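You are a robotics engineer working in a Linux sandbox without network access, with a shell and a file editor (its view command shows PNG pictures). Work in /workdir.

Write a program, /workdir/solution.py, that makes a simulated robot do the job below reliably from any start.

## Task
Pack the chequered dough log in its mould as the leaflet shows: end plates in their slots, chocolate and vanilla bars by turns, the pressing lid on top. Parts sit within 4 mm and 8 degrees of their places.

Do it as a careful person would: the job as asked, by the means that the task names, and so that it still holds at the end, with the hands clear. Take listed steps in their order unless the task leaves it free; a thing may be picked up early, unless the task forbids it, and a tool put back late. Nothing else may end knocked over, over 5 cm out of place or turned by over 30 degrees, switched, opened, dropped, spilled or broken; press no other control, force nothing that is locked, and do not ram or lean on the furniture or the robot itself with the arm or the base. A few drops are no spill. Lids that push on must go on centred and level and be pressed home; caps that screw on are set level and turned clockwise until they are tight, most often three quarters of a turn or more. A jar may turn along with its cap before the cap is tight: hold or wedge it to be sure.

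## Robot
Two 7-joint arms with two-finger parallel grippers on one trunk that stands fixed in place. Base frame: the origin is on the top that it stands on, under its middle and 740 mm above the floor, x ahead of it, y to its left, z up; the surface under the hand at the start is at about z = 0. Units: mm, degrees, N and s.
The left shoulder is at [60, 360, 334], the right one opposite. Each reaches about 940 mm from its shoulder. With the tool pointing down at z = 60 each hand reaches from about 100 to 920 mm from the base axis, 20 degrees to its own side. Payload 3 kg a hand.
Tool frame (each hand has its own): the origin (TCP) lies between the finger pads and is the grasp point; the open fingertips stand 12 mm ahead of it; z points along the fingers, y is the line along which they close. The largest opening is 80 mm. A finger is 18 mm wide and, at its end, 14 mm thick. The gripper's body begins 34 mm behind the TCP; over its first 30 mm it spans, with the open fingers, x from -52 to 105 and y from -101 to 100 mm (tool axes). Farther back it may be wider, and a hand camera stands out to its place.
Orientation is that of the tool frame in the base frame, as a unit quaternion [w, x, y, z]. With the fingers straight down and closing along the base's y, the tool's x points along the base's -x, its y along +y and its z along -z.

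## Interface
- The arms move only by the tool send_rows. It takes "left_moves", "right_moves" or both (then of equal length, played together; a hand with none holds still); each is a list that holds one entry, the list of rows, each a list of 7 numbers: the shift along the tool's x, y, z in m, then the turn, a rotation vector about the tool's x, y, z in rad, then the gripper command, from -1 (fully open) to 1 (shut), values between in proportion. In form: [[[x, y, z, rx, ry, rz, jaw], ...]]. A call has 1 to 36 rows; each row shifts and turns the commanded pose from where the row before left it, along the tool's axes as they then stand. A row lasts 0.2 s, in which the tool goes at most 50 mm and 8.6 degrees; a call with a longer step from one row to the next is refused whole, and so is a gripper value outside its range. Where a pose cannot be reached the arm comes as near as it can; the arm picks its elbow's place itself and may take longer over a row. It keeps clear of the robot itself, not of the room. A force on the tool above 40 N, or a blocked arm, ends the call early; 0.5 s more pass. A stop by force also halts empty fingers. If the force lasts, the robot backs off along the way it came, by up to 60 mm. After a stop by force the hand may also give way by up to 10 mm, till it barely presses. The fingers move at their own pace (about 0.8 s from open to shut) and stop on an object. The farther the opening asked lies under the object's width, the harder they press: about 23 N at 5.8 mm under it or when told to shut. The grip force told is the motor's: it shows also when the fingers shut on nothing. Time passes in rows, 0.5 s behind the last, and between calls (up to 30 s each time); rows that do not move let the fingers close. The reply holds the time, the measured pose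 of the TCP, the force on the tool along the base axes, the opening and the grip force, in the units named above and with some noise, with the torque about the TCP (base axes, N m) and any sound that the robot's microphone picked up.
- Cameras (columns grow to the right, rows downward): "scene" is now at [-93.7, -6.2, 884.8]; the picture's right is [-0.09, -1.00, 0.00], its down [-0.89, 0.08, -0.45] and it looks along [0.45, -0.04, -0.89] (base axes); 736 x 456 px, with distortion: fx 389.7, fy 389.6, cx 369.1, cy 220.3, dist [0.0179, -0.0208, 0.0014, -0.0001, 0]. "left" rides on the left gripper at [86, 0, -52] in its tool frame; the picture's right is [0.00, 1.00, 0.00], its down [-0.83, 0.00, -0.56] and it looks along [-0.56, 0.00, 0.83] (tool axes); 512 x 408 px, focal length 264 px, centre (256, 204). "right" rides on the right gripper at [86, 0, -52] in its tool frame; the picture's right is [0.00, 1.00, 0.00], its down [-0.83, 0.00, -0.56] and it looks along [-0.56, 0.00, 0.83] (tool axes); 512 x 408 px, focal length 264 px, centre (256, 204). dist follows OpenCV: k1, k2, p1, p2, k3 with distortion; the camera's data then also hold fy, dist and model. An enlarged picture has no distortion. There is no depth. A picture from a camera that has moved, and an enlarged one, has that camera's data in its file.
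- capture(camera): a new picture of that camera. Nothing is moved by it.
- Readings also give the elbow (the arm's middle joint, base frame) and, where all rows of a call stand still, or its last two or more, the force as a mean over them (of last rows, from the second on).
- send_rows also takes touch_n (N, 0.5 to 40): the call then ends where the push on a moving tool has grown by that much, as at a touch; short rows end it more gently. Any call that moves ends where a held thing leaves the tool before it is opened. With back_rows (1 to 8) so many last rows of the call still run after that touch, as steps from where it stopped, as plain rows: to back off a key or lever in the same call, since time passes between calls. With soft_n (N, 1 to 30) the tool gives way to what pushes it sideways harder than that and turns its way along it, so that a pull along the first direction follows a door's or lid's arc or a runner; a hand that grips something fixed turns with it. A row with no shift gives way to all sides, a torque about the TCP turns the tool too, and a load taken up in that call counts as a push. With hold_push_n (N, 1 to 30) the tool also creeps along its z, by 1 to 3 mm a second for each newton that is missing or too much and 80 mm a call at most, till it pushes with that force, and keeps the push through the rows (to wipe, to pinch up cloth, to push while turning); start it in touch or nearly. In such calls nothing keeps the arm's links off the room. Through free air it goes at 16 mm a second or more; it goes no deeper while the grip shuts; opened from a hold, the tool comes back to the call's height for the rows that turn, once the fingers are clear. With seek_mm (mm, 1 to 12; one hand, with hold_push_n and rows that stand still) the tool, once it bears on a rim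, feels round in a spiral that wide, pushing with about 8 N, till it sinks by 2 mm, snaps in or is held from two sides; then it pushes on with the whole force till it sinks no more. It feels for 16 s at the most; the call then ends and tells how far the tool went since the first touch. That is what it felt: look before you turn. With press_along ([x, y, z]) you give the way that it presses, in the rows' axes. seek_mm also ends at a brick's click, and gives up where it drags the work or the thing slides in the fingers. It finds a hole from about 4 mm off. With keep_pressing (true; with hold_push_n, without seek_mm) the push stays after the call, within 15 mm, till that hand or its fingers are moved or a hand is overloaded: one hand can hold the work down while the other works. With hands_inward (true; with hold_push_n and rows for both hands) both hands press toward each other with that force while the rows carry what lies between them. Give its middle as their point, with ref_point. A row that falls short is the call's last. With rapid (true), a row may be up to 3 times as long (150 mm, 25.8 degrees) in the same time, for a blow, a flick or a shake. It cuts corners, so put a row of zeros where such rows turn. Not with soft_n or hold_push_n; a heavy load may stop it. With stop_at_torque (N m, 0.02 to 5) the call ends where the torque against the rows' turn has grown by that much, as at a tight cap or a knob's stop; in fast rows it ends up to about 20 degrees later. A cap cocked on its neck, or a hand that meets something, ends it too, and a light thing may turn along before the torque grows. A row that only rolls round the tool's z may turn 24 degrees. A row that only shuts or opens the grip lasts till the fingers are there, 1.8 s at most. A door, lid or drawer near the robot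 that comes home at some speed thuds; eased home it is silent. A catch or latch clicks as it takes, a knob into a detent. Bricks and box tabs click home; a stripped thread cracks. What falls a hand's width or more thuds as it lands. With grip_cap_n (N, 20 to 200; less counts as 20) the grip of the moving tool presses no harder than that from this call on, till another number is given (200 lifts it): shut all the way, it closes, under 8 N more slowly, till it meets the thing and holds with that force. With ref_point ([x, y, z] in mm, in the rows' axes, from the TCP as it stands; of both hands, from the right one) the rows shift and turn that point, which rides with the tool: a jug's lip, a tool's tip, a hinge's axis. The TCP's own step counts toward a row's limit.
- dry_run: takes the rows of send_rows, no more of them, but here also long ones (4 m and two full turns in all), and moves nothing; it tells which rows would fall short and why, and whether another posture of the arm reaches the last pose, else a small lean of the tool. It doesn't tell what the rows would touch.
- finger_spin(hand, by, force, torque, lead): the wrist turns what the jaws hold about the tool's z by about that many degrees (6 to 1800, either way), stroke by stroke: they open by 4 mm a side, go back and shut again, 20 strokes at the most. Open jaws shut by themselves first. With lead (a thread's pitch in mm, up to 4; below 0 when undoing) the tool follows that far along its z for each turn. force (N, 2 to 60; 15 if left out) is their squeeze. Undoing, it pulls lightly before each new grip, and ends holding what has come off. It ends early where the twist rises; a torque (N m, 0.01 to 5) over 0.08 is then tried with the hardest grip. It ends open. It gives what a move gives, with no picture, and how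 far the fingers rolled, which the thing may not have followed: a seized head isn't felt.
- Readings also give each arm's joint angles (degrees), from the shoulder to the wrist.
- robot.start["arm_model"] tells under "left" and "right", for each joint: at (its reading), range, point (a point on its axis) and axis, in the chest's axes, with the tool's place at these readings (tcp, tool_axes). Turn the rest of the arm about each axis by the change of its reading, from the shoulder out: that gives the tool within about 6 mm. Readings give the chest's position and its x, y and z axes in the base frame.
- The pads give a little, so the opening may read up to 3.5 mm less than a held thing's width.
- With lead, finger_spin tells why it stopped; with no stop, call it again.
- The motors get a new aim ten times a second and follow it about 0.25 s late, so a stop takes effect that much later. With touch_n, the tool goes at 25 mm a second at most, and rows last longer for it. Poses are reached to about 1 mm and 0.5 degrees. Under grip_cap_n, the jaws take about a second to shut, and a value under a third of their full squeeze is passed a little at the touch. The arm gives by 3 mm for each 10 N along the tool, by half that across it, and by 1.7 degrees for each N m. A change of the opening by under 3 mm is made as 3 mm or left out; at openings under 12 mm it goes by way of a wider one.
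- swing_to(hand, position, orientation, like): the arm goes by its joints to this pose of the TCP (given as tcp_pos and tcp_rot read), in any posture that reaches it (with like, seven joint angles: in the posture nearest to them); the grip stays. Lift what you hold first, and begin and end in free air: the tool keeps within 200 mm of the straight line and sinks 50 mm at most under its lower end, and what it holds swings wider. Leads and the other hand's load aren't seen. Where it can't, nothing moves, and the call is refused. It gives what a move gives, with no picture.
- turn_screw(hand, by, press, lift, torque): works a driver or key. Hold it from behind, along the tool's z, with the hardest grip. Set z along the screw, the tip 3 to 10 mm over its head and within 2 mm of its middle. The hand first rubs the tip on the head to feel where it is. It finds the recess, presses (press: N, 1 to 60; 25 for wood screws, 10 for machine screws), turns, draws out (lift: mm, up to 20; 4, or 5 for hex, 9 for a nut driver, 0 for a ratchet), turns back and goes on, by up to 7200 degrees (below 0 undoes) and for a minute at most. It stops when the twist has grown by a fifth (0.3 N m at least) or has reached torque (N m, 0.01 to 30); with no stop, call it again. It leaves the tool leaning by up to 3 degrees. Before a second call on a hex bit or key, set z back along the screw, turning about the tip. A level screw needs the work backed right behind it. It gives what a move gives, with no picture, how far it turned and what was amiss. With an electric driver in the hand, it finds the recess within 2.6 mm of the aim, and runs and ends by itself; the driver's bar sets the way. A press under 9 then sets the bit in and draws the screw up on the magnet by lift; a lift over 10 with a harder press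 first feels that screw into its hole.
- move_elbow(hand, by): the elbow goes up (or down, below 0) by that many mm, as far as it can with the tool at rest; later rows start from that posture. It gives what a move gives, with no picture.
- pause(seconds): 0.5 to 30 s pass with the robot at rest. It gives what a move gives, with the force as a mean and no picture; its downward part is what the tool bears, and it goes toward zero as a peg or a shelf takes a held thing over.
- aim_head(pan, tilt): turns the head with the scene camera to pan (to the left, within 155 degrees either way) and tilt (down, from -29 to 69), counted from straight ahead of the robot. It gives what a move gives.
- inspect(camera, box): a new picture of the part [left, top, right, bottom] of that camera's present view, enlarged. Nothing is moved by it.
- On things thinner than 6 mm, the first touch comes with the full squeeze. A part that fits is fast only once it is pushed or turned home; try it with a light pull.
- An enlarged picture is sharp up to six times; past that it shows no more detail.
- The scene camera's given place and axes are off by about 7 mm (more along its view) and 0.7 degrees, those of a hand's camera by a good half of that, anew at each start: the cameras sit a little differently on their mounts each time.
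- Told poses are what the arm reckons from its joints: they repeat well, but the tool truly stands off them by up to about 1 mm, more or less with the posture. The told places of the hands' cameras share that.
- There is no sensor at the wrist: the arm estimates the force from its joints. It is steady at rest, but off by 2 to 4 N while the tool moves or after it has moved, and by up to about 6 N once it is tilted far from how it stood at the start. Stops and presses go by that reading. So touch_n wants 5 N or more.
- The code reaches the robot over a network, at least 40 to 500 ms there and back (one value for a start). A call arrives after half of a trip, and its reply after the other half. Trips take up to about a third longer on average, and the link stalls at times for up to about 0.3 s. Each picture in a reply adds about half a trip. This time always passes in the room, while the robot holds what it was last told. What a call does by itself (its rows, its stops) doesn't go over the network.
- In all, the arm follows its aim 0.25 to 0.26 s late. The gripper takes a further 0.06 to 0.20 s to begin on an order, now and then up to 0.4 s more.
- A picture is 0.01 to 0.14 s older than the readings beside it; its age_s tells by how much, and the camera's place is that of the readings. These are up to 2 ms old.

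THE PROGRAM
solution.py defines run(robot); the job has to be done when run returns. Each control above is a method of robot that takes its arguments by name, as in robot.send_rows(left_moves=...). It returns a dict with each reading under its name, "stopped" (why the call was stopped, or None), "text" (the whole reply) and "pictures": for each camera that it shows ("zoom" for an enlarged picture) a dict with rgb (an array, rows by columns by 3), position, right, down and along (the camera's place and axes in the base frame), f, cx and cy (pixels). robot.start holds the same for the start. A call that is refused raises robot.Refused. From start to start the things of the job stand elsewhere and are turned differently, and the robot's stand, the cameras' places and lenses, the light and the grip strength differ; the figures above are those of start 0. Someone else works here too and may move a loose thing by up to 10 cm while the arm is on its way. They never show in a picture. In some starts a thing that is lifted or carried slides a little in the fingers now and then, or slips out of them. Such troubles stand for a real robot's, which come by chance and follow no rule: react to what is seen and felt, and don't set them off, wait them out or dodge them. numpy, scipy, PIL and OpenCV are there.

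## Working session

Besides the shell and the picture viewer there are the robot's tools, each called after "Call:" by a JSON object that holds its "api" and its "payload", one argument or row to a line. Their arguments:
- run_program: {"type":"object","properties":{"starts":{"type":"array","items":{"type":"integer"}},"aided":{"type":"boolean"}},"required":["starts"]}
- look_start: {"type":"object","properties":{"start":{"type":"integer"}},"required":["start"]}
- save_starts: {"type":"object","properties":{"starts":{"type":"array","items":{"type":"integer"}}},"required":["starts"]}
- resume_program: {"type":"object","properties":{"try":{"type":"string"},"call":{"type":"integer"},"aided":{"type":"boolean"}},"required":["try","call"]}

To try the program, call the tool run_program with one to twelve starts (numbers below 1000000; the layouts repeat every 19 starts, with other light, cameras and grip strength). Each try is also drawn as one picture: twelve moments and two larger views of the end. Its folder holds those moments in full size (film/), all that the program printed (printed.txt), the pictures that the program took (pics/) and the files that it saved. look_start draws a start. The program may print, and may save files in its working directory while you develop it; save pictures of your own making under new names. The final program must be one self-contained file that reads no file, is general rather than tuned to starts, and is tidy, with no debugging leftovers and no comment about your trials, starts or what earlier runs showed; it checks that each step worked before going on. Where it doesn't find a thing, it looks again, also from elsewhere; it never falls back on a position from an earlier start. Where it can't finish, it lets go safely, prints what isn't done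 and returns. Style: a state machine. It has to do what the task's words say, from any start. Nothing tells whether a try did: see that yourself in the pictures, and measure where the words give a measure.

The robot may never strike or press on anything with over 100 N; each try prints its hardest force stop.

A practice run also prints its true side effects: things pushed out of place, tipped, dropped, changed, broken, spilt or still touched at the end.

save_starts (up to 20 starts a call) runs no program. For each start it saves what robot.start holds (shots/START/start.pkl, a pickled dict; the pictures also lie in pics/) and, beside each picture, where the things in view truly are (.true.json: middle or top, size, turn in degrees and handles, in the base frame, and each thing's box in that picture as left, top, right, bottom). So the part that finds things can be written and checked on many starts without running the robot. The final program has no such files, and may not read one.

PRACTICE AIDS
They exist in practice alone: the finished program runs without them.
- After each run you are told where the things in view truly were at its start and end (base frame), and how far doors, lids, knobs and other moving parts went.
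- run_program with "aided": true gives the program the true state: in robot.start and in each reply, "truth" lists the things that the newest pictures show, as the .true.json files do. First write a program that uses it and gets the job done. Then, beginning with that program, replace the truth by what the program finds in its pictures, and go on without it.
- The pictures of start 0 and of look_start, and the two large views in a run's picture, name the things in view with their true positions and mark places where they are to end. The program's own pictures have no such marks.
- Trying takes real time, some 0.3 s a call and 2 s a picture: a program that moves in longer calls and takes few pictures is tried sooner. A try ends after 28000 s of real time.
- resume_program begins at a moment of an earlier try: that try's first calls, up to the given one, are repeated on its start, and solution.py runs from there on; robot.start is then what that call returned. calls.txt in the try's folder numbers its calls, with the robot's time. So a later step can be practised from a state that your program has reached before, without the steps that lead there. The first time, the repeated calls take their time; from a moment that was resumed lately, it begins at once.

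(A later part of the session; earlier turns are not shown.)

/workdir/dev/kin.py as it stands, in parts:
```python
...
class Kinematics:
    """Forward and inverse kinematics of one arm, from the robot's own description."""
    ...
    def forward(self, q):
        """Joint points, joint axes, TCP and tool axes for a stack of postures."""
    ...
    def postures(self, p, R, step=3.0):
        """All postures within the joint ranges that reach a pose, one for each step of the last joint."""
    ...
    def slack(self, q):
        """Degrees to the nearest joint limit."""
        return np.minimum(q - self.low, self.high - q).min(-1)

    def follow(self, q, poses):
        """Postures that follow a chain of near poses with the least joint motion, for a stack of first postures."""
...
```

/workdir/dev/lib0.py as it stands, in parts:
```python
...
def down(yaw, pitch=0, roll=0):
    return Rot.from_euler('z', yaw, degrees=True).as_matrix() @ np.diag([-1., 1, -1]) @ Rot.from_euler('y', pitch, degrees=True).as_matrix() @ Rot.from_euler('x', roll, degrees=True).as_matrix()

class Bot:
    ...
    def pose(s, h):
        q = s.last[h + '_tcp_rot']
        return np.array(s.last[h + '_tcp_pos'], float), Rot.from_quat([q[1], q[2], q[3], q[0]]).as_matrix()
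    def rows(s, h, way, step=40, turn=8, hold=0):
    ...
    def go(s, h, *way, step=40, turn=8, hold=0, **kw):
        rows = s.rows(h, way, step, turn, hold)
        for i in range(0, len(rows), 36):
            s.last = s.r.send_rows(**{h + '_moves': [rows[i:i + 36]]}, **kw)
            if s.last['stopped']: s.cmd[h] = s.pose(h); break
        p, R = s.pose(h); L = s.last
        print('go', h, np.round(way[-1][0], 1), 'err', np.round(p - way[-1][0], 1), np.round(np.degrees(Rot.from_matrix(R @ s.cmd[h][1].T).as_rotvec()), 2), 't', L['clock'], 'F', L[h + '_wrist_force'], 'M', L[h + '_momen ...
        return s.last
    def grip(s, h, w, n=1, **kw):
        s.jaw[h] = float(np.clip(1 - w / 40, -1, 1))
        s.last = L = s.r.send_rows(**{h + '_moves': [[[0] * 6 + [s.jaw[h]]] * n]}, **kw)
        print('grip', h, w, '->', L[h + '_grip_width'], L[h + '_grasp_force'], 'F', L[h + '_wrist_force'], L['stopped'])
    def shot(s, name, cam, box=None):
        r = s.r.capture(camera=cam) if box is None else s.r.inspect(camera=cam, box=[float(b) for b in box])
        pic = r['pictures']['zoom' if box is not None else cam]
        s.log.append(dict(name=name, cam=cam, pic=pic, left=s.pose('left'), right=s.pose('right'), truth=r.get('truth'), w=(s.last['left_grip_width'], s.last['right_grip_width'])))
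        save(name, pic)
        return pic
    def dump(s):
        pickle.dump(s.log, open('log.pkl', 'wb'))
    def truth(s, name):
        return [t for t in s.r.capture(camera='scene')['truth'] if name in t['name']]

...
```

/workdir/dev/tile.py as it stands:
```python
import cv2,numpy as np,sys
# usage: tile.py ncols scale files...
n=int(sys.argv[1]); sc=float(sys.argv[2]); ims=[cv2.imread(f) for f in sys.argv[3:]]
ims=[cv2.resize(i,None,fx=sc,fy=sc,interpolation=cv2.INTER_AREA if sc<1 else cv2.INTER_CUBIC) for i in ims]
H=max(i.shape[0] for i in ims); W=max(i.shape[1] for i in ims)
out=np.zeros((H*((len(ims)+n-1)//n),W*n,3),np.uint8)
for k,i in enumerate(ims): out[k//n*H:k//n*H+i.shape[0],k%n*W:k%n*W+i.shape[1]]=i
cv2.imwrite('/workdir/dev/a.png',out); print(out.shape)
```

```bash
cd /workdir; cat >> dev/lib0.py <<'EOF'

def quat(R):
    q = Rot.from_matrix(R).as_quat(); return [float(v) for v in (q[3], *q[:3])]
def line(a, b, n=12):
    rv = Rot.from_matrix(a[1].T @ b[1]).as_rotvec()
    return [(np.array(a[0]) * (1 - s) + np.array(b[0]) * s, a[1] @ Rot.from_rotvec(rv * s).as_matrix()) for s in np.linspace(0, 1, n + 1)[1:]]
def swing(b, h, p, R, q):
    try:
        b.last = L = b.r.swing_to(hand=h, position=[float(v) for v in p], orientation=quat(R), like=[float(v) for v in q])
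    except b.r.Refused as e:
        print('swing refused', e); return False
    b.cmd[h] = (np.array(p, float), R)
    print('swing', h, p, 'err', np.round(b.pose(h)[0] - p, 1), 'dq', np.round(np.array(L[h + '_joint angles']) - q, 1), 't', L['clock'], L['stopped'], 'w', L[h + '_grip_width'])
    return True
def best(K, poses):
    """posture at poses[-1] from which the chain was best, starting at poses[0]"""
    Q = K.postures(np.array(poses[0][0], float), poses[0][1])
    ch = K.follow(Q, [x for a, c in zip(poses, poses[1:]) for x in line(a, c)])
    el = K.forward(ch.reshape(-1, 7))[0][:, 3, 2].reshape(len(ch), -1).min(0)
    sc = np.minimum(K.slack(ch).min(0), 12) + el / 50 - np.abs(Q[:, 0]) / 60 - np.abs(np.diff(ch, axis=0)).max((0, 2)) / 5
    i = sc.argmax(); print('best', np.round(Q[i]), np.round(ch[-1, i]), K.slack(ch).min(0)[i].round(1))
    return ch[-1, i]
EOF
cat > dev/e5.py <<'EOF'
def run(robot):
    b = Bot(robot)
    K = {h: Kinematics(robot.start['arm_model'][h], np.array(robot.start['chest position'])) for h in ('left', 'right')}
    def park(h):
        q = np.array([-60, -25, 0, 125, 0, 80, -45.]); _, _, p, R = K[h].forward(q); swing(b, h, p[0].round(), R[0], q)
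    def show(n): print('TRUTH', [(u['centre'], u['yaw'], u['tilt']) for u in b.truth(n)])
    park('left'); park('right')
    b.shot('s0', 'scene')
    for k, (h, (x, y), yaw, lane, z, roll) in enumerate([('left', (408, 315), -84, 18.5, 42.5, 0), ('right', (293, -186), 9, 0, 51, 0), ('left', (358, 310), -84, -18.6, 51, 0), ('right', (301, -239), 9, 18.5, 60.5, 10), ('left', (308, 305), -84, 0, 69, 0), ('right', (309, -291), 9, -18.6, 69, 0)]):
        print('=====', k)
        R = down(yaw, 0, roll); g = np.array([x, y, 32.5]); up = g - 50 * R[:, 2]; top = np.array([x + 40, y * .9, 140])
        q = best(K[h], [(g, R), (up, R), (top, R)])
        b.grip(h, 32)
        if not swing(b, h, top, R, q): continue
        if k == 0:
            r = robot.dry_run(**{h + '_moves': [b.rows(h, [(up, R), (g, R), ([200, 330, 40], R)])]}); b.cmd[h] = (top, R); print(r)
        b.go(h, (up, R), step=20); b.go(h, (g, R), step=10, hold=1)
        b.grip(h, 16); b.grip(h, 16, 2)
        b.go(h, (up, R), step=10); b.go(h, (top, R), step=20)
        b.shot('h%d' % k, h)
        Rm = down(-90 if h == 'left' else 90); m = np.array([370 + lane * .8, 50, 140])
        Q = K[h].postures(m, Rm); q = Q[np.abs(Q[:, 2] - 10).argmin()]
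        swing(b, h, m, Rm, q)
        b.shot('m%d' % k, h)
        print([(u['name'][:4], u['centre'], u['yaw'], u['tilt']) for u in robot.capture(camera=h)['truth'] if u['centre'][2] > 100 and 'bar' in u['name']])
        top_z = 38 if k < 3 else 56
        b.go(h, ([370 + lane * .8, 50, top_z + 25], Rm), step=10)
        b.go(h, ([370 + lane, 50, top_z + 25], Rm), step=10, hold=1)
        b.go(h, ([370 + lane, 50, z], Rm), step=3, hold=1)
        b.shot('d%d' % k, h)
        b.grip(h, 23); b.grip(h, 23, 2)
        b.go(h, ([370 + lane, 50, 150], Rm), step=20)
        b.shot('r%d' % k, h)
        print('TRUTH', [(u['name'][:4], u['centre'], u['yaw'], u['tilt']) for u in robot.capture(camera=h)['truth'] if abs(u['centre'][1] - 50) < 40 and 'bar' in u['name']])
        b.go(h, ([400, 250 if h == 'left' else -150, 200], Rm))
        if k in (0, 1, 2, 3, 4, 5): park(h)
    b.dump()
EOF
cat dev/lib0.py dev/kin.py dev/e5.py > solution.py
```

```text
(no output)
```

Call:
{"api": "run_program", "payload": {
  "starts": [5],
  "aided": true
}}

```text
start 5: the program ran to its end; ended at 257 s after 142 calls; force stops 3, the hardest at 54 N; side effects: none; picture: runs/008_start5/film.png
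truly, at the start (base frame, mm): chocolate dough bar middle [265.0, 209.0, 19.0], turned 3.0 degrees; vanilla dough bar middle [221.0, -124.0, 19.0], turned -30.0 degrees; chocolate dough bar middle [308.0, 305.0, 19.0], turned -84.0 degrees; vanilla dough bar middle [293.0, -186.0, 19.0], turned 9.0 degrees; chocolate dough bar middle [358.0, 310.0, 19.0], turned -84.0 degrees; vanilla dough bar middle [301.0, -239.0, 19.0], turned 9.0 degrees; chocolate dough bar middle [408.0, 315.0, 19.0], turned -84.0 degrees; vanilla dough bar middle [309.0, -291.0, 19.0], turned 9.0 degrees; chocolate dough bar middle [488.0, 270.0, 19.0], turned -90.0 degrees; end plate middle [414.0, -250.0, 51.0], turned -81.0 degrees; end plate middle [474.0, -241.0, 51.0], turned -81.0 degrees; pressing lid middle [425.0, -137.0, 28.0], turned 9.0 degrees; leaflet middle [652.0, 97.0, 133.0], turned -92.0 degrees; mould parts board middle [366.0, -202.0, 12.0], turned -81.0 degrees; dough bar board middle [358.0, 310.0, 5.0], turned -84.0 degrees; log mould middle [370.0, 50.0, 43.0], turned -90.0 degrees
truly, at the end (base frame, mm): chocolate dough bar middle [265.0, 209.0, 19.0], turned 3.0 degrees; vanilla dough bar middle [221.0, -124.0, 19.0], turned -30.0 degrees; chocolate dough bar middle [368.0, 88.0, 47.0], turned -90.0 degrees; vanilla dough bar middle [368.0, 51.0, 29.0], turned 91.0 degrees; chocolate dough bar middle [425.0, 283.0, 19.0], turned -84.0 degrees; vanilla dough bar middle [386.0, 54.0, 29.0], turned 91.0 degrees; chocolate dough bar middle [432.0, 146.0, 9.0], turned -53.0 degrees; vanilla dough bar middle [349.0, 50.0, 29.0], turned 92.0 degrees; chocolate dough bar middle [488.0, 270.0, 19.0], turned -90.0 degrees; end plate middle [414.0, -250.0, 51.0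], turned -81.0 degrees; end plate middle [474.0, -241.0, 51.0], turned -81.0 degrees; pressing lid middle [425.0, -137.0, 28.0], turned 9.0 degrees; vanilla dough log middle [255.0, -596.0, 42.0], turned -90.0 degrees
12. -122.] [ -28.   12.   52.  142.  162.  -32. -150.] 1.3
grip right 32 -> 32.4 0.2 F [-0.3, -0.7, -0.7] None
swing right [ 349.  -261.9  140. ] err [-0.4  0.6 -0.1] dq [-2.4  0.3  2.8  0.3 -1.1 -0.1  1.2] t 221.6 None w 32.4
go right [ 309.  -291.    82.5] err [-0.5 -0.2 -0.6] [ 0.24 -0.1   0.06] t 223.3 F [0.1, 0.5, 0.0] M [-0.02, 0.04, 0.02] w 32.4 0.1 q [-21.8, 14.6, 45.9, 152.3, 148.6, -20.1, -136.1] 
go right [ 309.  -291.    32.5] err [ 0.4 -0.7  0.2] [ 0.12 -0.11  0.06] t 225.4 F [1.8, -0.1, -0.2] M [0.08, 0.14, -0.07] w 32.4 0.0 q [2.6, 20.2, 25.1, 153.4, 133.0, -11.6, -116.3] 
grip right 16 -> 15.2 4.0 F [1.8, -0.2, 0.0] None
grip right 16 -> 15.2 3.4 F [1.8, -0.2, 0.0] None
go right [ 309.  -291.    82.5] err [-0.5 -0.4  0.3] [ 0.02 -0.23  0.06] t 230.1 F [0.2, 0.5, -3.1] M [0.01, 0.23, -0.03] w 15.2 3.9 q [-23.7, 14.9, 48.7, 152.7, 146.2, -20.4, -133.0] 
go right [ 349.  -261.9  140. ] err [-0.1  0.2  0.2] [ 0.01 -0.11  0.18] t 231.8 F [-0.5, -0.3, -2.0] M [-0.02, -0.02, -0.03] w 15.2 3.7 q [-32.3, 13.2, 57.4, 142.4, 158.9, -32.1, -146.6] 
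swing right [355.12  50.   140.  ] err [-0.4  0.3  0. ] dq [-2.4  0.1  2.4 -0.1 -0.9  0.3  0.8] t 237.5 None w 15.2
[('vani', [354.0, 50.0, 126.0], 90.0, 0)]
go right [355.1  50.   81. ] err [-0.   0.5  0. ] [-0.08  0.08 -0.16] t 240.9 F [-0.1, -1.4, -0.6] M [0.24, 0.08, 0.1] w 15.2 3.6 q [39.0, 20.4, 13.9, 135.7, -11.4, 25.0, -27.5] 
go right [351.4  50.   81. ] err [ 0.7  0.  -0.2] [-0.08  0.08 -0.16] t 242.2 F [1.9, 0.0, -1.5] M [0.05, 0.28, 0.03] w 15.2 3.7 q [39.1, 20.2, 14.0, 136.1, -11.4, 24.9, -27.2] 
go right [351.4  50.   69. ] err [ 0.3 -0.2 -0.1] [-0.08  0.08 -0.16] t 244.2 F [-0.7, -0.9, -1.1] M [0.07, 0.09, 0.07] w 15.2 3.6 q [39.7, 22.0, 13.3, 135.8, -12.4, 23.4, -26.4] 
grip right 23 -> 23.2 0.1 F [-0.6, -0.9, -0.7] None
grip right 23 -> 23.2 0.1 F [-0.6, -0.9, -0.6] None
go right [351.4  50.  150. ] err [-0.1 -0.1  0.4] [ 0.    0.16 -0.16] t 249.4 F [1.8, 0.7, -1.4] M [-0.17, 0.24, -0.07] w 23.2 0.0 q [36.4, 10.1, 17.8, 136.8, -5.5, 33.8, -31.4] 
TRUTH [('choc', [368.0, 88.0, 47.0], -90.0, 0), ('vani', [368.0, 51.0, 29.0], 91.0, 0), ('vani', [386.0, 54.0, 29.0], 91.0, 0), ('vani', [349.0, 50.0, 29.0], 92.0, 0)]
go right [ 400 -150  200] err [0.  0.1 0. ] [ 0.08  0.08 -0.16] t 252.8 F [0.3, -1.0, -1.2] M [0.08, 0.12, -0.03] w 23.2 0.0 q [24.7, -12.7, 7.4, 154.9, 2.8, 37.8, -60.3] 
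swing right [ 271. -725.  463.] err [-0.4 -0.3  0.2] dq [-0.4  0.1  0.3 -0.2  0.2  0.3 -0.3] t 256.6 None w 23.2
```

```bash
cd /workdir/runs/008_start5; sed -E 's/ M \[[^]]*\]//; s/\] \[[^]]*\] t/] t/' printed.txt | cut -c1-700 | grep -E "^(grip.* 16 ->|=====|TRUTH|swing|best|\{|\[)|STOP" | uniq -w 16| head -56
```

```text
swing left [271. 725. 463.] err [-0.5  0.   0.3] dq [-0.4  0.   0.4  0.   0.1  0.1 -0.3] t 3.1 None w 80.0
swing right [ 271. -725.  463.] err [-0.7 -0.2 -0.1] dq [-0.3  0.   0.1 -0.1  0.4  0.2 -0.2] t 6.5 None w 80.0
===== 0
best [-52.  24.  43. 155. -70.  18. -26.] [-91.  18.  96. 155. -36.  32. -47.] 12.4
swing left [448.  283.5 140. ] err [ 0.4 -0.4 -0.1] dq [ 0.6  1.2 -0.9 -0.2 -2.   0.5  1.4] t 12.7 None w 31.6
{'stopped': None, 'text': "left hand would fall short: row 9, 10 (row 9: the arm would meet the robot's body; short by 26.0 mm and 0.0 degrees; no clear posture reaches the last pose from here)", 'left hand would fall short': "row 9, 10 (row 9: the arm would meet the robot's body; short by 26.0 mm and 0.0 degrees; no clear posture reaches the last pose from here)", 'truth': [{'name': 'chocolate dough bar', 'centre': [265.0, 209.0, 19.0], 'size': [120.0, 18.0, 18.0], 'yaw': 3.0, 'tilt': 0, 'foot_top_z': [10.0, 28.0]}, {'name': 'vanilla dough bar', 'centre': [221.0, -124.0, 19.0], 'size': [120.0, 18.0, 18.0], 'yaw': -30.0, 'tilt': 11, 'foot_top_z': [0.0, 38.0]}, {'name': 'chocolate dough bar',
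grip left 16 -> 16.2 1.8 F [0.6, -0.5, 1.0] None
swing left [384.8  50.  140. ] err [ 24.3  77.  -25.8] dq [-35.2   2.1  23.6   5.3  -8.5  -5.4  -1.9] t 27.4 stopped (left hand): the held thing left the tool; the commanded pose is now the measured one w 15.6
[]
go left [384.8  50.   63. ] err [27.5 77.7 35.7] t 30.3 F [0.5, -0.8, 0.8] w 15.6 0.1 q [-11.7, 10.4, 41.4, 151.6, -19.5, 21.5, -40.6] STOP stopped in row 4 (left hand): the force on the tool passed its limit at 54 N (the readings are from after the stop); the commanded pose is now the measured one
go left [388.5  50.   63. ] err [20.1 68.  35.3] t 31.7 F [-0.5, 2.9, 4.3] w 16.0 1.2 q [-10.7, 11.0, 41.8, 150.8, -19.5, 22.5, -39.7] STOP stopped in row 3 (left hand): the force on the tool passed its limit at 54 N (the readings are from after the stop); the commanded pose is now the measured one
TRUTH []
swing left [271. 725. 463.] err [ 1.  -0.1 -0.3] dq [-0.1  0.1  0.3 -0.1  0.   0.1  0. ] t 45.5 None w 22.6
===== 1
best [-44. -54. 111. 163.  98.  50. -32.] [-34. -55.  84. 162.  72.  59. -22.] 7.1
swing right [ 333.  -167.4  140. ] err [ 0.  -0.3 -0.2] dq [-0.5 -3.5  0.6 -0.2  1.9  3.2 -1. ] t 50.6 None w 31.6
grip right 16 -> 16.2 1.7 F [0.9, 0.5, -0.3] None
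swing right [370.  50. 140.] err [-0.6  0.  -0.5] dq [-1.2  0.   1.2 -0.  -0.5  0.2  0.2] t 65.0 None w 16.2
[('vani', [369.0, 51.0, 127.0], 90.0, 0)]
TRUTH [('vani', [369.0, 51.0, 29.0], 90.0, 0)]
swing right [ 271. -725.  463.] err [-0.4 -0.1  0.5] dq [-0.2  0.   0.2 -0.1  0.   0.2  0. ] t 84.6 None w 23.2
===== 2
best [-82.  43.  66. 161. -93.  39. -14.] [-96.  43.  97. 160. -64.  49. -27.] 8.5
swing left [398. 279. 140.] err [-0.4  0.1  0.4] dq [-0.2  0.1  0.1  0.  -0.   0.2 -0.2] t 90.7 None w 31.6
go left [358.  310.   32.5] err [-1.7 -1.  41.6] t 94.5 F [-0.2, -0.1, -0.1] w 31.6 0.1 q [-84.7, 6.3, 84.0, 170.8, -33.7, 11.1, -51.5] STOP stopped in row 2 (left hand): the arm was blocked (arm near the robot's body); the commanded pose is now the measured one
grip left 16 -> 15.6 0.0 F [-0.2, -0.1, 0.1] None
swing left [355.12  50.   140.  ] err [-0.2 -0.1 -0.2] dq [-16.1  -0.   16.1  -0.1  -0.7   0.4   0.6] t 106.5 None w 15.6
[]
TRUTH [('vani', [369.0, 51.0, 29.0], 90.0, 0)]
swing left [271. 725. 463.] err [0.  0.6 0.6] dq [-0.4  0.1  0.2 -0.2  0.3  0.2 -0.3] t 126.0 None w 22.6
===== 3
best [-63.  40.  70. 165. -93.  47.  85.] [-83.  44. 103. 163. -67.  60.  69.] 5.6
swing right [ 341.  -215.1  140. ] err [-0.2 -0.2 -0.3] dq [-0.2 -0.4  0.2  0.1  0.3 -0.4 -0.2] t 131.6 None w 32.2
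grip right 16 -> 15.6 4.4 F [0.4, 0.3, 0.6] stopped in row 1 (right hand): the held thing left the tool; the commanded pose is now the measured one
swing right [384.8  50.  140. ] err [-0.2 -0.3 -0.1] dq [-0.  -0.  -0.  -0.1  0.1  0.4 -0.2] t 149.9 None w 15.6
[('vani', [384.0, 51.0, 126.0], 90.0, 3)]
TRUTH [('vani', [368.0, 51.0, 29.0], 91.0, 0), ('vani', [386.0, 54.0, 29.0], 91.0, 0)]
swing right [ 271. -725.  463.] err [-0.4  0.9  0.1] dq [-0.3 -0.2  0.3  0.1  0.   0.   0. ] t 170.3 None w 23.4
===== 4
best [  23.   20.  -22.  153. -137.  -11.   55.] [  65.   12.  -54.  143. -162.  -31.   92.] 1.6
swing left [348.  274.5 140. ] err [0.2 0.1 0.5] dq [ 1.   0.1 -1.3  0.1  0.6 -0.2 -0.9] t 177.5 None w 31.6
grip left 16 -> 16.4 1.7 F [0.8, 0.7, -0.5] None
swing refused it found no way there; nothing moved
[('choc', [348.0, 275.0, 126.0], -84.0, 0)]
TRUTH [('choc', [365.0, 88.0, 47.0], -89.0, 0), ('vani', [368.0, 51.0, 29.0], 91.0, 0), ('vani', [386.0, 54.0, 29.0], 91.0, 0)]
swing left [271. 725. 463.] err [ 0.6  0.2 -0.1] dq [-0.5  0.1  0.4 -0.1  0.3  0.  -0.1] t 213.4 None w 23.2
===== 5
best [   4.   21.   22.  152.  138.  -12. -122.] [ -28.   12.   52.  142.  162.  -32. -150.] 1.3
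swing right [ 349.  -261.9  140. ] err [-0.4  0.6 -0.1] dq [-2.4  0.3  2.8  0.3 -1.1 -0.1  1.2] t 221.6 None w 32.4
grip right 16 -> 15.2 4.0 F [1.8, -0.2, 0.0] None
swing right [355.12  50.   140.  ] err [-0.4  0.3  0. ] dq [-2.4  0.1  2.4 -0.1 -0.9  0.3  0.8] t 237.5 None w 15.2
[('vani', [354.0, 50.0, 126.0], 90.0, 0)]
TRUTH [('choc', [368.0, 88.0, 47.0], -90.0, 0), ('vani', [368.0, 51.0, 29.0], 91.0, 0), ('vani', [386.0, 54.0, 29.0], 91.0, 0), ('vani', [349.0, 50.0, 29.0], 92.0, 0)]
swing right [ 271. -725.  463.] err [-0.4 -0.3  0.2] dq [-0.4  0.1  0.3 -0.2  0.2  0.3 -0.3] t 256.6 None w 23.2
```

View /workdir/runs/008_start5/film.png

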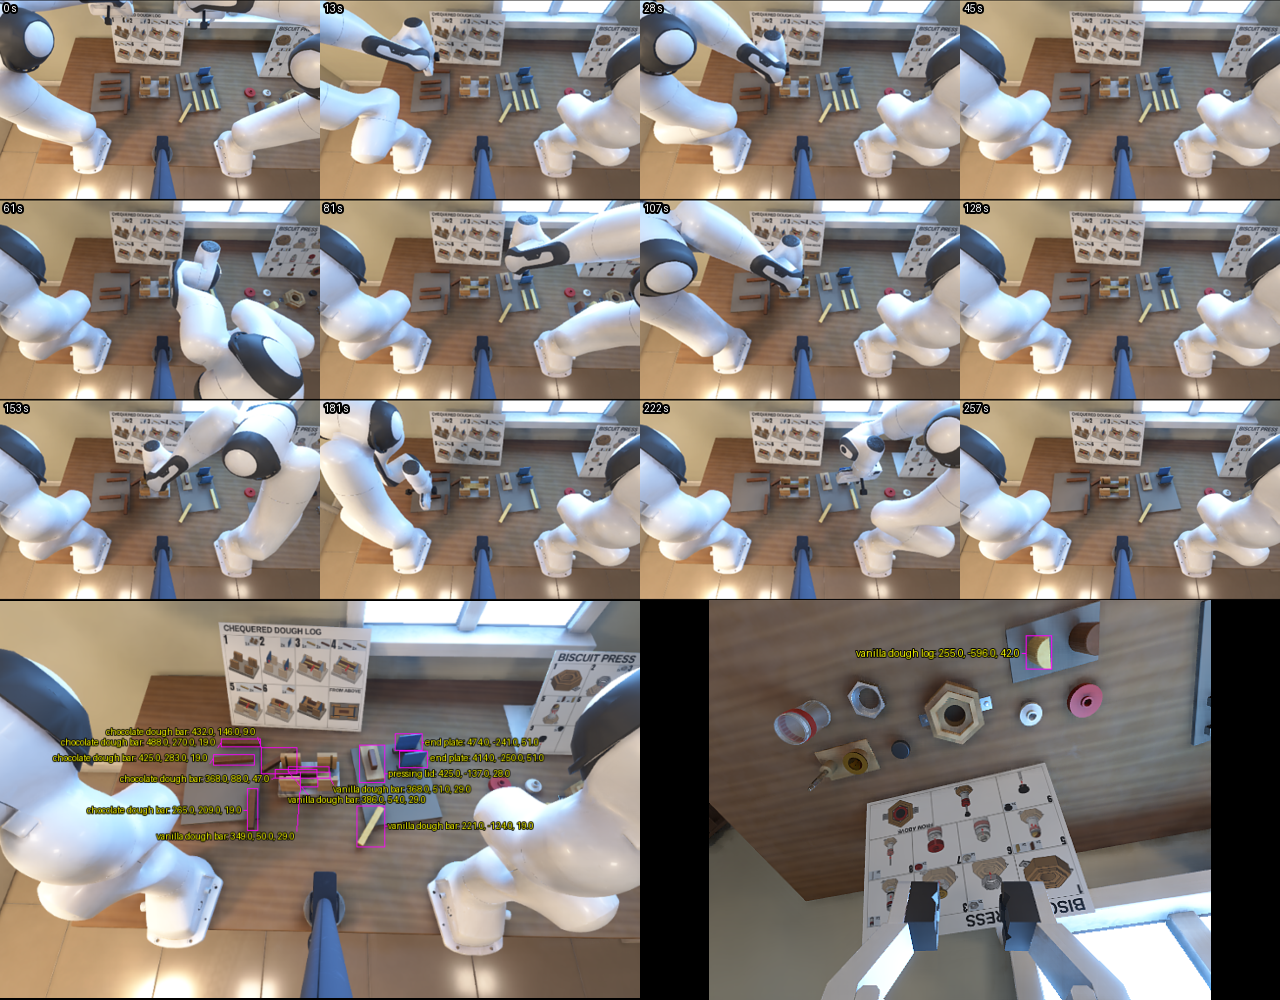

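```bash
cd /workdir; grep -B2 -m1 "swing left \[384.8" runs/008_start5/printed.txt | cut -c1-250; cat > dev/e6.py <<'EOF'
def run(robot):
    b = Bot(robot)
    T = robot.start['truth']
    b.go('left', ([450, 400, 330], down(0)))
    b.go('right', ([450, -330, 330], down(0)))
    t = max([t for t in T if 'chocolate' in t['name'] and t['tilt'] == 0 and t['centre'][0] < 425], key=lambda t: t['centre'][0])
    h = 'left'
    x, y, z = t['centre']; yaw = (t['yaw'] + 135) % 180 - 135
    b.go(h, ([x, y, 150], down(yaw)))
    t = min([u for u in robot.capture(camera=h)['truth'] if 'chocolate' in u['name']], key=lambda u: np.hypot(u['centre'][0] - x, u['centre'][1] - y))
    x, y, z = t['centre']
    b.grip(h, 28)
    b.go(h, ([x, y, 60], None), ([x, y, z + 13.5], None), step=20, hold=1)
    out = []
    for w in (16.5, 16, 15.5, 15, 14.5, 14, 13.5, 13, 12.5):
        o = []
        for i, w0 in enumerate((28, 28, 24, 24)):
            b.grip(h, w0)
            if i == 0: b.shot('open%g' % w, h, (208, 130, 304, 206))
            a = b.last[h + '_grip_width']
            b.grip(h, w); c = b.last[h + '_grip_width'], b.last[h + '_grasp_force']
            b.grip(h, w, 5)
            o.append('%.1f>%.1f/%.1fN>%.1f/%.1fN' % (a, *c, b.last[h + '_grip_width'], b.last[h + '_grasp_force']))
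        b.shot('shut%g' % w, h, (208, 130, 304, 206))
        out.append('%g: ' % w + '  '.join(o))
    b.grip(h, 28); b.shot('open0', h, (208, 130, 304, 206))
    b.go(h, ([x, y, 150], None)); b.grip(h, 0); out.append(str(b.last[h + '_grasp_force']))
    print('\n' * 30 + '\n'.join(out))
    b.dump()
EOF
cat dev/lib0.py dev/kin.py dev/e6.py > solution.py
```

```text
go left [408.  315.   82.5] err [-0.2  0.2 -0.2] [-0.16 -0.01  0.16] t 21.6 F [0.8, 0.9, -0.5] M [-0.09, 0.18, -0.15] w 16.2 1.9 q [-71.7, 12.1, 68.9, 162.1, -40.5, 17.4, -48.0] 
go left [448.  283.5 140. ] err [0.2 0.3 0. ] [-0.16 -0.01  0.16] t 23.4 F [-0.1, 0.3, -1.0] M [-0.16, 0.16, -0.1] w 16.2 2.6 q [-92.7, 16.3, 97.9, 155.5, -32.7, 31.0, -49.6] 
swing left [384.8  50.  140. ] err [ 24.3  77.  -25.8] dq [-35.2   2.1  23.6   5.3  -8.5  -5.4  -1.9] t 27.4 stopped (left hand): the held thing left the tool; the commanded pose is now the measured one w 15.6
```

Call:
{"api": "run_program", "payload": {
  "starts": [10,13],
  "aided": true
}}

```text
start 10: the program ran to its end; ended at 153 s after 136 calls; force stops 0; side effects: chequer chocolate broken; picture: runs/009_start10/film.png
truly, at the start (base frame, mm): chocolate dough bar middle [256.0, 257.0, 19.0], turned -75.0 degrees; vanilla dough bar middle [243.0, -96.0, 9.0], turned -175.0 degrees; chocolate dough bar middle [277.0, 386.0, 19.0], turned -141.0 degrees; vanilla dough bar middle [294.0, -198.0, 19.0], turned 5.0 degrees; chocolate dough bar middle [360.0, 320.0, 19.0], turned -92.0 degrees; vanilla dough bar middle [299.0, -252.0, 19.0], turned 5.0 degrees; chocolate dough bar middle [410.0, 318.0, 19.0], turned -92.0 degrees; vanilla dough bar middle [307.0, -320.0, 19.0], turned 151.0 degrees; chocolate dough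 bar middle [438.0, 210.0, 19.0], turned -29.0 degrees; end plate middle [411.0, -270.0, 51.0], turned -85.0 degrees; end plate middle [471.0, -264.0, 51.0], turned -85.0 degrees; pressing lid middle [401.0, -96.0, 26.0], turned -161.0 degrees; leaflet middle [651.0, 127.0, 133.0], turned -89.0 degrees; mould parts board middle [366.0, -219.0, 12.0], turned -85.0 degrees; dough bar board middle [360.0, 320.0, 5.0], turned -92.0 degrees; log mould middle [370.0, 50.0, 43.0], turned -90.0 degrees
truly, at the end (base frame, mm): chocolate dough bar middle [256.0, 257.0, 19.0], turned -75.0 degrees; vanilla dough bar middle [243.0, -96.0, 9.0], turned -175.0 degrees; chocolate dough bar middle [277.0, 386.0, 19.0], turned -141.0 degrees; vanilla dough bar middle [294.0, -198.0, 19.0], turned 5.0 degrees; chocolate dough bar middle [360.0, 320.0, 19.0], turned -92.0 degrees; vanilla dough bar middle [299.0, -252.0, 19.0], turned 5.0 degrees; chocolate dough bar middle [410.0, 318.0, 19.0], turned -92.0 degrees; vanilla dough bar middle [307.0, -320.0, 19.0], turned 151.0 degrees; chocolate dough bar middle [438.0, 210.0, 19.0], turned -29.0 degrees; end plate middle [411.0, -270.0, 51.0], turned -85.0 degrees; end plate middle [471.0, -264.0, 51.0], turned -85.0 degrees; pressing lid middle [401.0, -96.0, 26.0], turned -161.0 degrees; dough bar board middle [360.0, 320.0, 5.0], turned -92.0 degrees; log mould middle [370.0, 50.0, 43.0], turned -90.0 degrees; leaflet middle [651.0, 127.0, 133.0], turned -89.0 degrees; mould parts board middle [366.0, -219.0, 12.0], turned -85.0 degrees
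0.0 F [-0.5, -0.8, -0.4] None
grip left 13 -> 12.9 0.1 F [-0.4, -0.8, -0.4] None
grip left 13 -> 12.9 0.0 F [-0.3, -0.8, -0.4] None
grip left 28 -> 28.0 0.0 F [-0.5, -0.9, -0.4] None
grip left 13 -> 12.9 0.1 F [0.0, -0.4, -0.5] None
grip left 13 -> 12.9 0.0 F [-0.2, -0.4, -0.4] None
grip left 24 -> 24.1 0.0 F [-0.2, -0.3, -0.5] None
grip left 13 -> 12.9 0.1 F [-0.2, -0.4, -0.4] None
grip left 13 -> 12.9 0.0 F [-0.1, -0.4, -0.5] None
grip left 24 -> 24.1 0.1 F [-0.1, -0.3, -0.5] None
grip left 13 -> 12.9 0.1 F [-0.1, -0.3, -0.4] None
grip left 13 -> 12.9 0.0 F [-0.2, -0.2, -0.5] None
grip left 28 -> 28.0 0.1 F [-0.1, -0.3, -0.3] None
grip left 12.5 -> 12.9 0.2 F [-0.1, -0.4, -0.4] None
grip left 12.5 -> 12.9 0.1 F [-0.2, -0.3, -0.4] None
grip left 28 -> 28.0 0.0 F [-0.1, -0.4, -0.3] None
grip left 12.5 -> 12.9 0.1 F [0.0, -0.3, -0.4] None
grip left 12.5 -> 12.9 0.1 F [-0.2, -0.3, -0.4] None
grip left 24 -> 24.1 0.0 F [-0.2, -0.3, -0.5] None
grip left 12.5 -> 12.9 0.1 F [0.0, -0.3, -0.4] None
grip left 12.5 -> 12.9 0.0 F [-0.1, -0.4, -0.4] None
grip left 24 -> 24.1 0.1 F [0.0, -0.3, -0.5] None
grip left 12.5 -> 12.9 0.0 F [0.0, -0.4, -0.4] None
grip left 12.5 -> 12.9 0.1 F [-0.1, -0.3, -0.4] None
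grip left 28 -> 28.0 0.1 F [-0.1, -0.3, -0.4] None
go left [410. 318. 150.] err [ 0.3  0.8 -0.4] [ 0.08  0.08 -0.11] t 151.3 F [-0.2, -1.7, -0.4] M [0.17, 0.01, 0.18] w 28.0 0.0 q [23.4, -12.4, -18.6, 164.4, -8.8, 27.8, -79.1] 
grip left 0 -> 0.0 33.9 F [-0.4, -1.7, -0.4] None






























16.5: 27.6>15.4/3.0N>15.4/3.2N  27.6>15.4/3.5N>15.4/4.0N  24.1>16.1/0.0N>16.1/0.1N  24.1>16.1/0.1N>16.1/0.1N
16: 28.0>16.1/0.0N>16.1/0.1N  28.0>16.1/0.1N>16.1/0.0N  24.1>16.1/0.1N>16.1/0.0N  24.1>16.1/0.1N>16.1/0.0N
15.5: 28.0>15.0/0.0N>15.0/0.0N  28.0>15.0/0.0N>15.0/0.1N  24.1>15.0/0.0N>15.0/0.1N  24.1>15.0/0.0N>15.0/0.1N
15: 28.0>15.0/0.0N>15.0/0.0N  28.0>15.0/0.0N>15.0/0.0N  24.1>15.0/0.1N>15.0/0.1N  24.1>15.0/0.0N>15.0/0.0N
14.5: 28.0>14.3/1.3N>14.3/0.6N  28.3>14.3/0.4N>14.3/0.3N  24.1>14.3/0.2N>14.3/0.4N  24.5>14.3/0.1N>14.3/0.0N
14: 28.3>14.3/0.0N>14.3/0.1N  28.3>14.3/0.0N>14.3/0.0N  24.5>14.3/0.0N>14.3/0.1N  24.5>14.3/0.0N>14.3/0.0N
13.5: 28.3>13.6/2.2N>13.6/1.9N  27.6>12.2/4.0N>12.2/3.8N  24.1>13.3/1.8N>13.3/1.3N  24.5>14.0/0.1N>14.0/0.0N
13: 28.0>12.9/0.1N>12.9/0.0N  28.0>12.9/0.1N>12.9/0.0N  24.1>12.9/0.1N>12.9/0.0N  24.1>12.9/0.1N>12.9/0.0N
12.5: 28.0>12.9/0.2N>12.9/0.1N  28.0>12.9/0.1N>12.9/0.1N  24.1>12.9/0.1N>12.9/0.0N  24.1>12.9/0.0N>12.9/0.1N
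33.9

start 13: the program ran to its end; ended at 175 s after 136 calls; force stops 0; side effects: chequer chocolate broken; picture: runs/009_start13/film.png
truly, at the start (base frame, mm): chocolate dough bar middle [235.0, 311.0, 19.0], turned 131.0 degrees; vanilla dough bar middle [301.0, -101.0, 19.0], turned 135.0 degrees; chocolate dough bar middle [314.0, 354.0, 19.0], turned -86.0 degrees; vanilla dough bar middle [306.0, -187.0, 19.0], turned -4.0 degrees; chocolate dough bar middle [364.0, 358.0, 19.0], turned -86.0 degrees; vanilla dough bar middle [301.0, -241.0, 19.0], turned -4.0 degrees; chocolate dough bar middle [414.0, 362.0, 19.0], turned -86.0 degrees; vanilla dough bar middle [254.0, -327.0, 17.0], turned -25.0 degrees; chocolate dough bar middle [438.0, 267.0, 19.0], turned -3.0 degrees; end plate middle [409.0, -277.0, 51.0], turned -94.0 degrees; end plate middle [469.0, -282.0, 51.0], turned -94.0 degrees; pressing lid middle [447.0, -141.0, 28.0], turned -147.0 degrees; leaflet middle [625.0, 79.0, 133.0], turned -90.0 degrees; dough bar board middle [364.0, 358.0, 5.0], turned -86.0 degrees; mould parts board middle [373.0, -220.0, 12.0], turned -94.0 degrees; log mould middle [370.0, 50.0, 43.0], turned -90.0 degrees
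truly, at the end (base frame, mm): chocolate dough bar middle [234.0, 310.0, 19.0], turned 130.0 degrees; vanilla dough bar middle [301.0, -101.0, 19.0], turned 135.0 degrees; chocolate dough bar middle [314.0, 354.0, 19.0], turned -86.0 degrees; vanilla dough bar middle [306.0, -187.0, 19.0], turned -4.0 degrees; chocolate dough bar middle [364.0, 358.0, 19.0], turned -86.0 degrees; vanilla dough bar middle [301.0, -241.0, 19.0], turned -4.0 degrees; chocolate dough bar middle [413.0, 362.0, 19.0], turned -86.0 degrees; vanilla dough bar middle [254.0, -327.0, 17.0], turned -25.0 degrees; chocolate dough bar middle [438.0, 267.0, 19.0], turned -3.0 degrees; end plate middle [409.0, -277.0, 51.0], turned -94.0 degrees; end plate middle [469.0, -282.0, 51.0], turned -94.0 degrees; pressing lid middle [447.0, -141.0, 28.0], turned -147.0 degrees; dough bar board middle [364.0, 358.0, 5.0], turned -86.0 degrees; log mould middle [370.0, 50.0, 43.0], turned -90.0 degrees; mould parts board middle [373.0, -220.0, 12.0], turned -94.0 degrees; leaflet middle [625.0, 79.0, 133.0], turned -90.0 degrees
ip left 28 -> 27.9 0.0 F [0.0, -1.4, -1.8] None
grip left 13 -> 12.9 0.1 F [0.1, -1.3, -1.9] None
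grip left 13 -> 12.9 0.2 F [0.2, -1.2, -1.7] None
grip left 28 -> 27.9 0.0 F [0.2, -1.2, -1.6] None
grip left 13 -> 12.9 0.1 F [0.2, -1.3, -1.8] None
grip left 13 -> 12.9 0.1 F [0.1, -1.3, -1.9] None
grip left 24 -> 23.8 0.1 F [0.1, -1.5, -1.9] None
grip left 13 -> 12.9 0.0 F [0.7, -1.2, -1.5] None
grip left 13 -> 12.9 0.1 F [0.7, -1.3, -1.3] None
grip left 24 -> 23.8 0.1 F [0.7, -1.4, -1.4] None
grip left 13 -> 12.9 0.0 F [0.7, -1.3, -1.4] None
grip left 13 -> 12.9 0.1 F [0.7, -1.1, -1.3] None
grip left 28 -> 27.9 0.1 F [0.6, -1.3, -1.4] None
grip left 12.5 -> 12.9 0.2 F [0.7, -1.2, -1.4] None
grip left 12.5 -> 12.9 0.0 F [0.7, -1.1, -1.2] None
grip left 28 -> 27.9 0.1 F [0.7, -1.3, -1.4] None
grip left 12.5 -> 12.9 0.2 F [0.8, -1.2, -1.3] None
grip left 12.5 -> 12.9 0.1 F [0.7, -1.2, -1.4] None
grip left 24 -> 23.8 0.0 F [0.6, -1.2, -1.2] None
grip left 12.5 -> 12.9 0.1 F [0.9, -1.1, -1.3] None
grip left 12.5 -> 12.9 0.1 F [0.8, -1.2, -1.3] None
grip left 24 -> 23.8 0.1 F [0.7, -1.2, -1.4] None
grip left 12.5 -> 12.9 0.0 F [0.7, -1.2, -1.3] None
grip left 12.5 -> 12.9 0.1 F [0.8, -1.2, -1.4] None
grip left 28 -> 27.9 0.0 F [0.7, -1.2, -1.3] None
go left [414. 362. 150.] err [-0.6  0.4 -0.2] [-0.   -0.    0.13] t 173.0 F [0.2, -2.4, 0.3] M [0.29, -0.04, -0.15] w 27.9 0.1 q [17.8, -12.5, -20.5, 164.5, -9.1, 27.6, -80.0] 
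grip left 0 -> 0.0 31.9 F [-0.2, -2.4, -0.5] None






























16.5: 28.6>11.9/17.0N>16.7/0.1N  27.9>16.7/0.0N>16.7/0.0N  23.8>16.7/0.0N>16.7/0.1N  23.8>16.7/0.1N>16.7/0.1N
16: 27.9>15.6/0.0N>15.6/0.1N  27.9>15.6/0.0N>15.6/0.1N  23.8>15.6/0.0N>15.6/0.0N  23.8>15.6/0.1N>15.6/0.0N
15.5: 27.9>15.6/0.0N>15.6/0.0N  27.9>15.6/0.0N>15.6/0.1N  23.8>15.6/0.1N>15.6/0.1N  23.8>15.6/0.1N>15.6/0.1N
15: 27.9>15.0/0.1N>15.0/0.1N  27.9>15.0/0.1N>15.0/0.0N  23.8>15.0/0.0N>15.0/0.0N  23.8>15.0/0.0N>15.0/0.0N
14.5: 27.9>15.0/0.1N>15.0/0.1N  27.9>15.0/0.1N>15.0/0.0N  23.8>15.0/0.0N>15.0/0.1N  23.8>15.0/0.1N>15.0/0.0N
14: 27.9>13.9/1.1N>13.9/1.3N  27.9>14.3/1.1N>14.3/1.0N  24.1>14.3/0.2N>14.3/0.7N  24.5>14.6/0.0N>14.6/0.0N
13.5: 28.6>13.9/1.8N>13.6/1.0N  27.5>12.2/3.4N>12.2/3.8N  24.1>13.6/1.1N>13.6/1.8N  23.5>13.9/0.1N>13.9/0.0N
13: 27.9>12.9/0.1N>12.9/0.2N  27.9>12.9/0.1N>12.9/0.1N  23.8>12.9/0.0N>12.9/0.1N  23.8>12.9/0.0N>12.9/0.1N
12.5: 27.9>12.9/0.2N>12.9/0.0N  27.9>12.9/0.2N>12.9/0.1N  23.8>12.9/0.1N>12.9/0.1N  23.8>12.9/0.0N>12.9/0.1N
31.9
```

```bash
cd /workdir/runs; python3 ../dev/tile.py 5 0.55 009_start10/{open16.5,shut16.5,open16,open14,open13}.png 009_start13/{open16.5,shut16.5,open16,open14,open13}.png; head -22 009_start10/calls.txt | tail -17 | tr '\n' ';'; echo;  head -22 009_start13/calls.txt | tail -17| tr '\n' ';'; echo; grep -m 14 grip 009_start13/printed.txt; grep -m5 "^go" 009_start13/printed.txt | cut -c1-100
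```

```text
(448, 1410, 3)
6 11.6 s send_rows;7 12.4 s send_rows;8 12.5 s inspect;9 13.8 s send_rows;10 15.4 s send_rows;11 16.4 s send_rows;12 17.6 s send_rows;13 19.3 s send_rows;14 20.3 s send_rows;15 21.8 s send_rows;16 23.4 s send_rows;17 24.5 s send_rows;18 25.5 s send_rows;19 27.1 s send_rows;20 27.2 s inspect;21 28.3 s send_rows;22 28.4 s inspect;
6 10.7 s send_rows;7 11.7 s send_rows;8 11.9 s inspect;9 13.2 s send_rows;10 14.9 s send_rows;11 16.0 s send_rows;12 17.1 s send_rows;13 18.9 s send_rows;14 20.0 s send_rows;15 21.1 s send_rows;16 22.9 s send_rows;17 24.1 s send_rows;18 25.3 s send_rows;19 27.0 s send_rows;20 27.3 s inspect;21 28.5 s send_rows;22 28.7 s inspect;
grip left 28 -> 28.6 0.2 F [0.6, -1.7, 0.3] None
grip left 28 -> 28.6 0.0 F [-1.1, -2.2, -1.4] None
grip left 16.5 -> 11.9 17.0 F [-1.0, -1.2, 0.5] None
grip left 16.5 -> 16.7 0.1 F [-0.3, -1.3, -0.2] None
grip left 28 -> 27.9 0.0 F [-0.3, -1.5, -0.2] None
grip left 16.5 -> 16.7 0.0 F [-0.3, -1.3, -0.2] None
grip left 16.5 -> 16.7 0.0 F [-0.3, -1.4, -0.3] None
grip left 24 -> 23.8 0.1 F [-0.3, -1.4, -0.3] None
grip left 16.5 -> 16.7 0.0 F [-0.4, -1.4, -0.2] None
grip left 16.5 -> 16.7 0.1 F [-0.4, -1.4, -0.2] None
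grip left 24 -> 23.8 0.3 F [-0.2, -1.3, -0.2] None
grip left 16.5 -> 16.7 0.1 F [-0.3, -1.3, -0.3] None
grip left 16.5 -> 16.7 0.1 F [-0.3, -1.3, -0.3] None
grip left 28 -> 27.9 0.1 F [-0.4, -1.4, -0.2] None
go left [450 400 330] err [0.4 0.2 0.2] [ 0.   -0.23 -0.11] t 1.4 F [0.9, -2.2, -1.8] M [0.37, 0.07,
go right [ 450 -330  330] err [ 0.2 -0.5 -0.4] [ 0.23 -0.11  0.  ] t 3.6 F [-1.3, 1.1, -0.4] M [-0.0
go left [414. 362. 150.] err [ 0.4 -0.4  0.3] [ 0.32  0.17 -0.19] t 6.5 F [0.6, -1.8, 0.3] M [0.27, 
go left [414.  362.   32.5] err [ 0.1  0.  -0.2] [0.32 0.17 0.13] t 10.7 F [-1.2, -2.1, -1.4] M [0.3
go left [414. 362. 150.] err [-0.6  0.4 -0.2] [-0.   -0.    0.13] t 173.0 F [0.2, -2.4, 0.3] M [0.29
```

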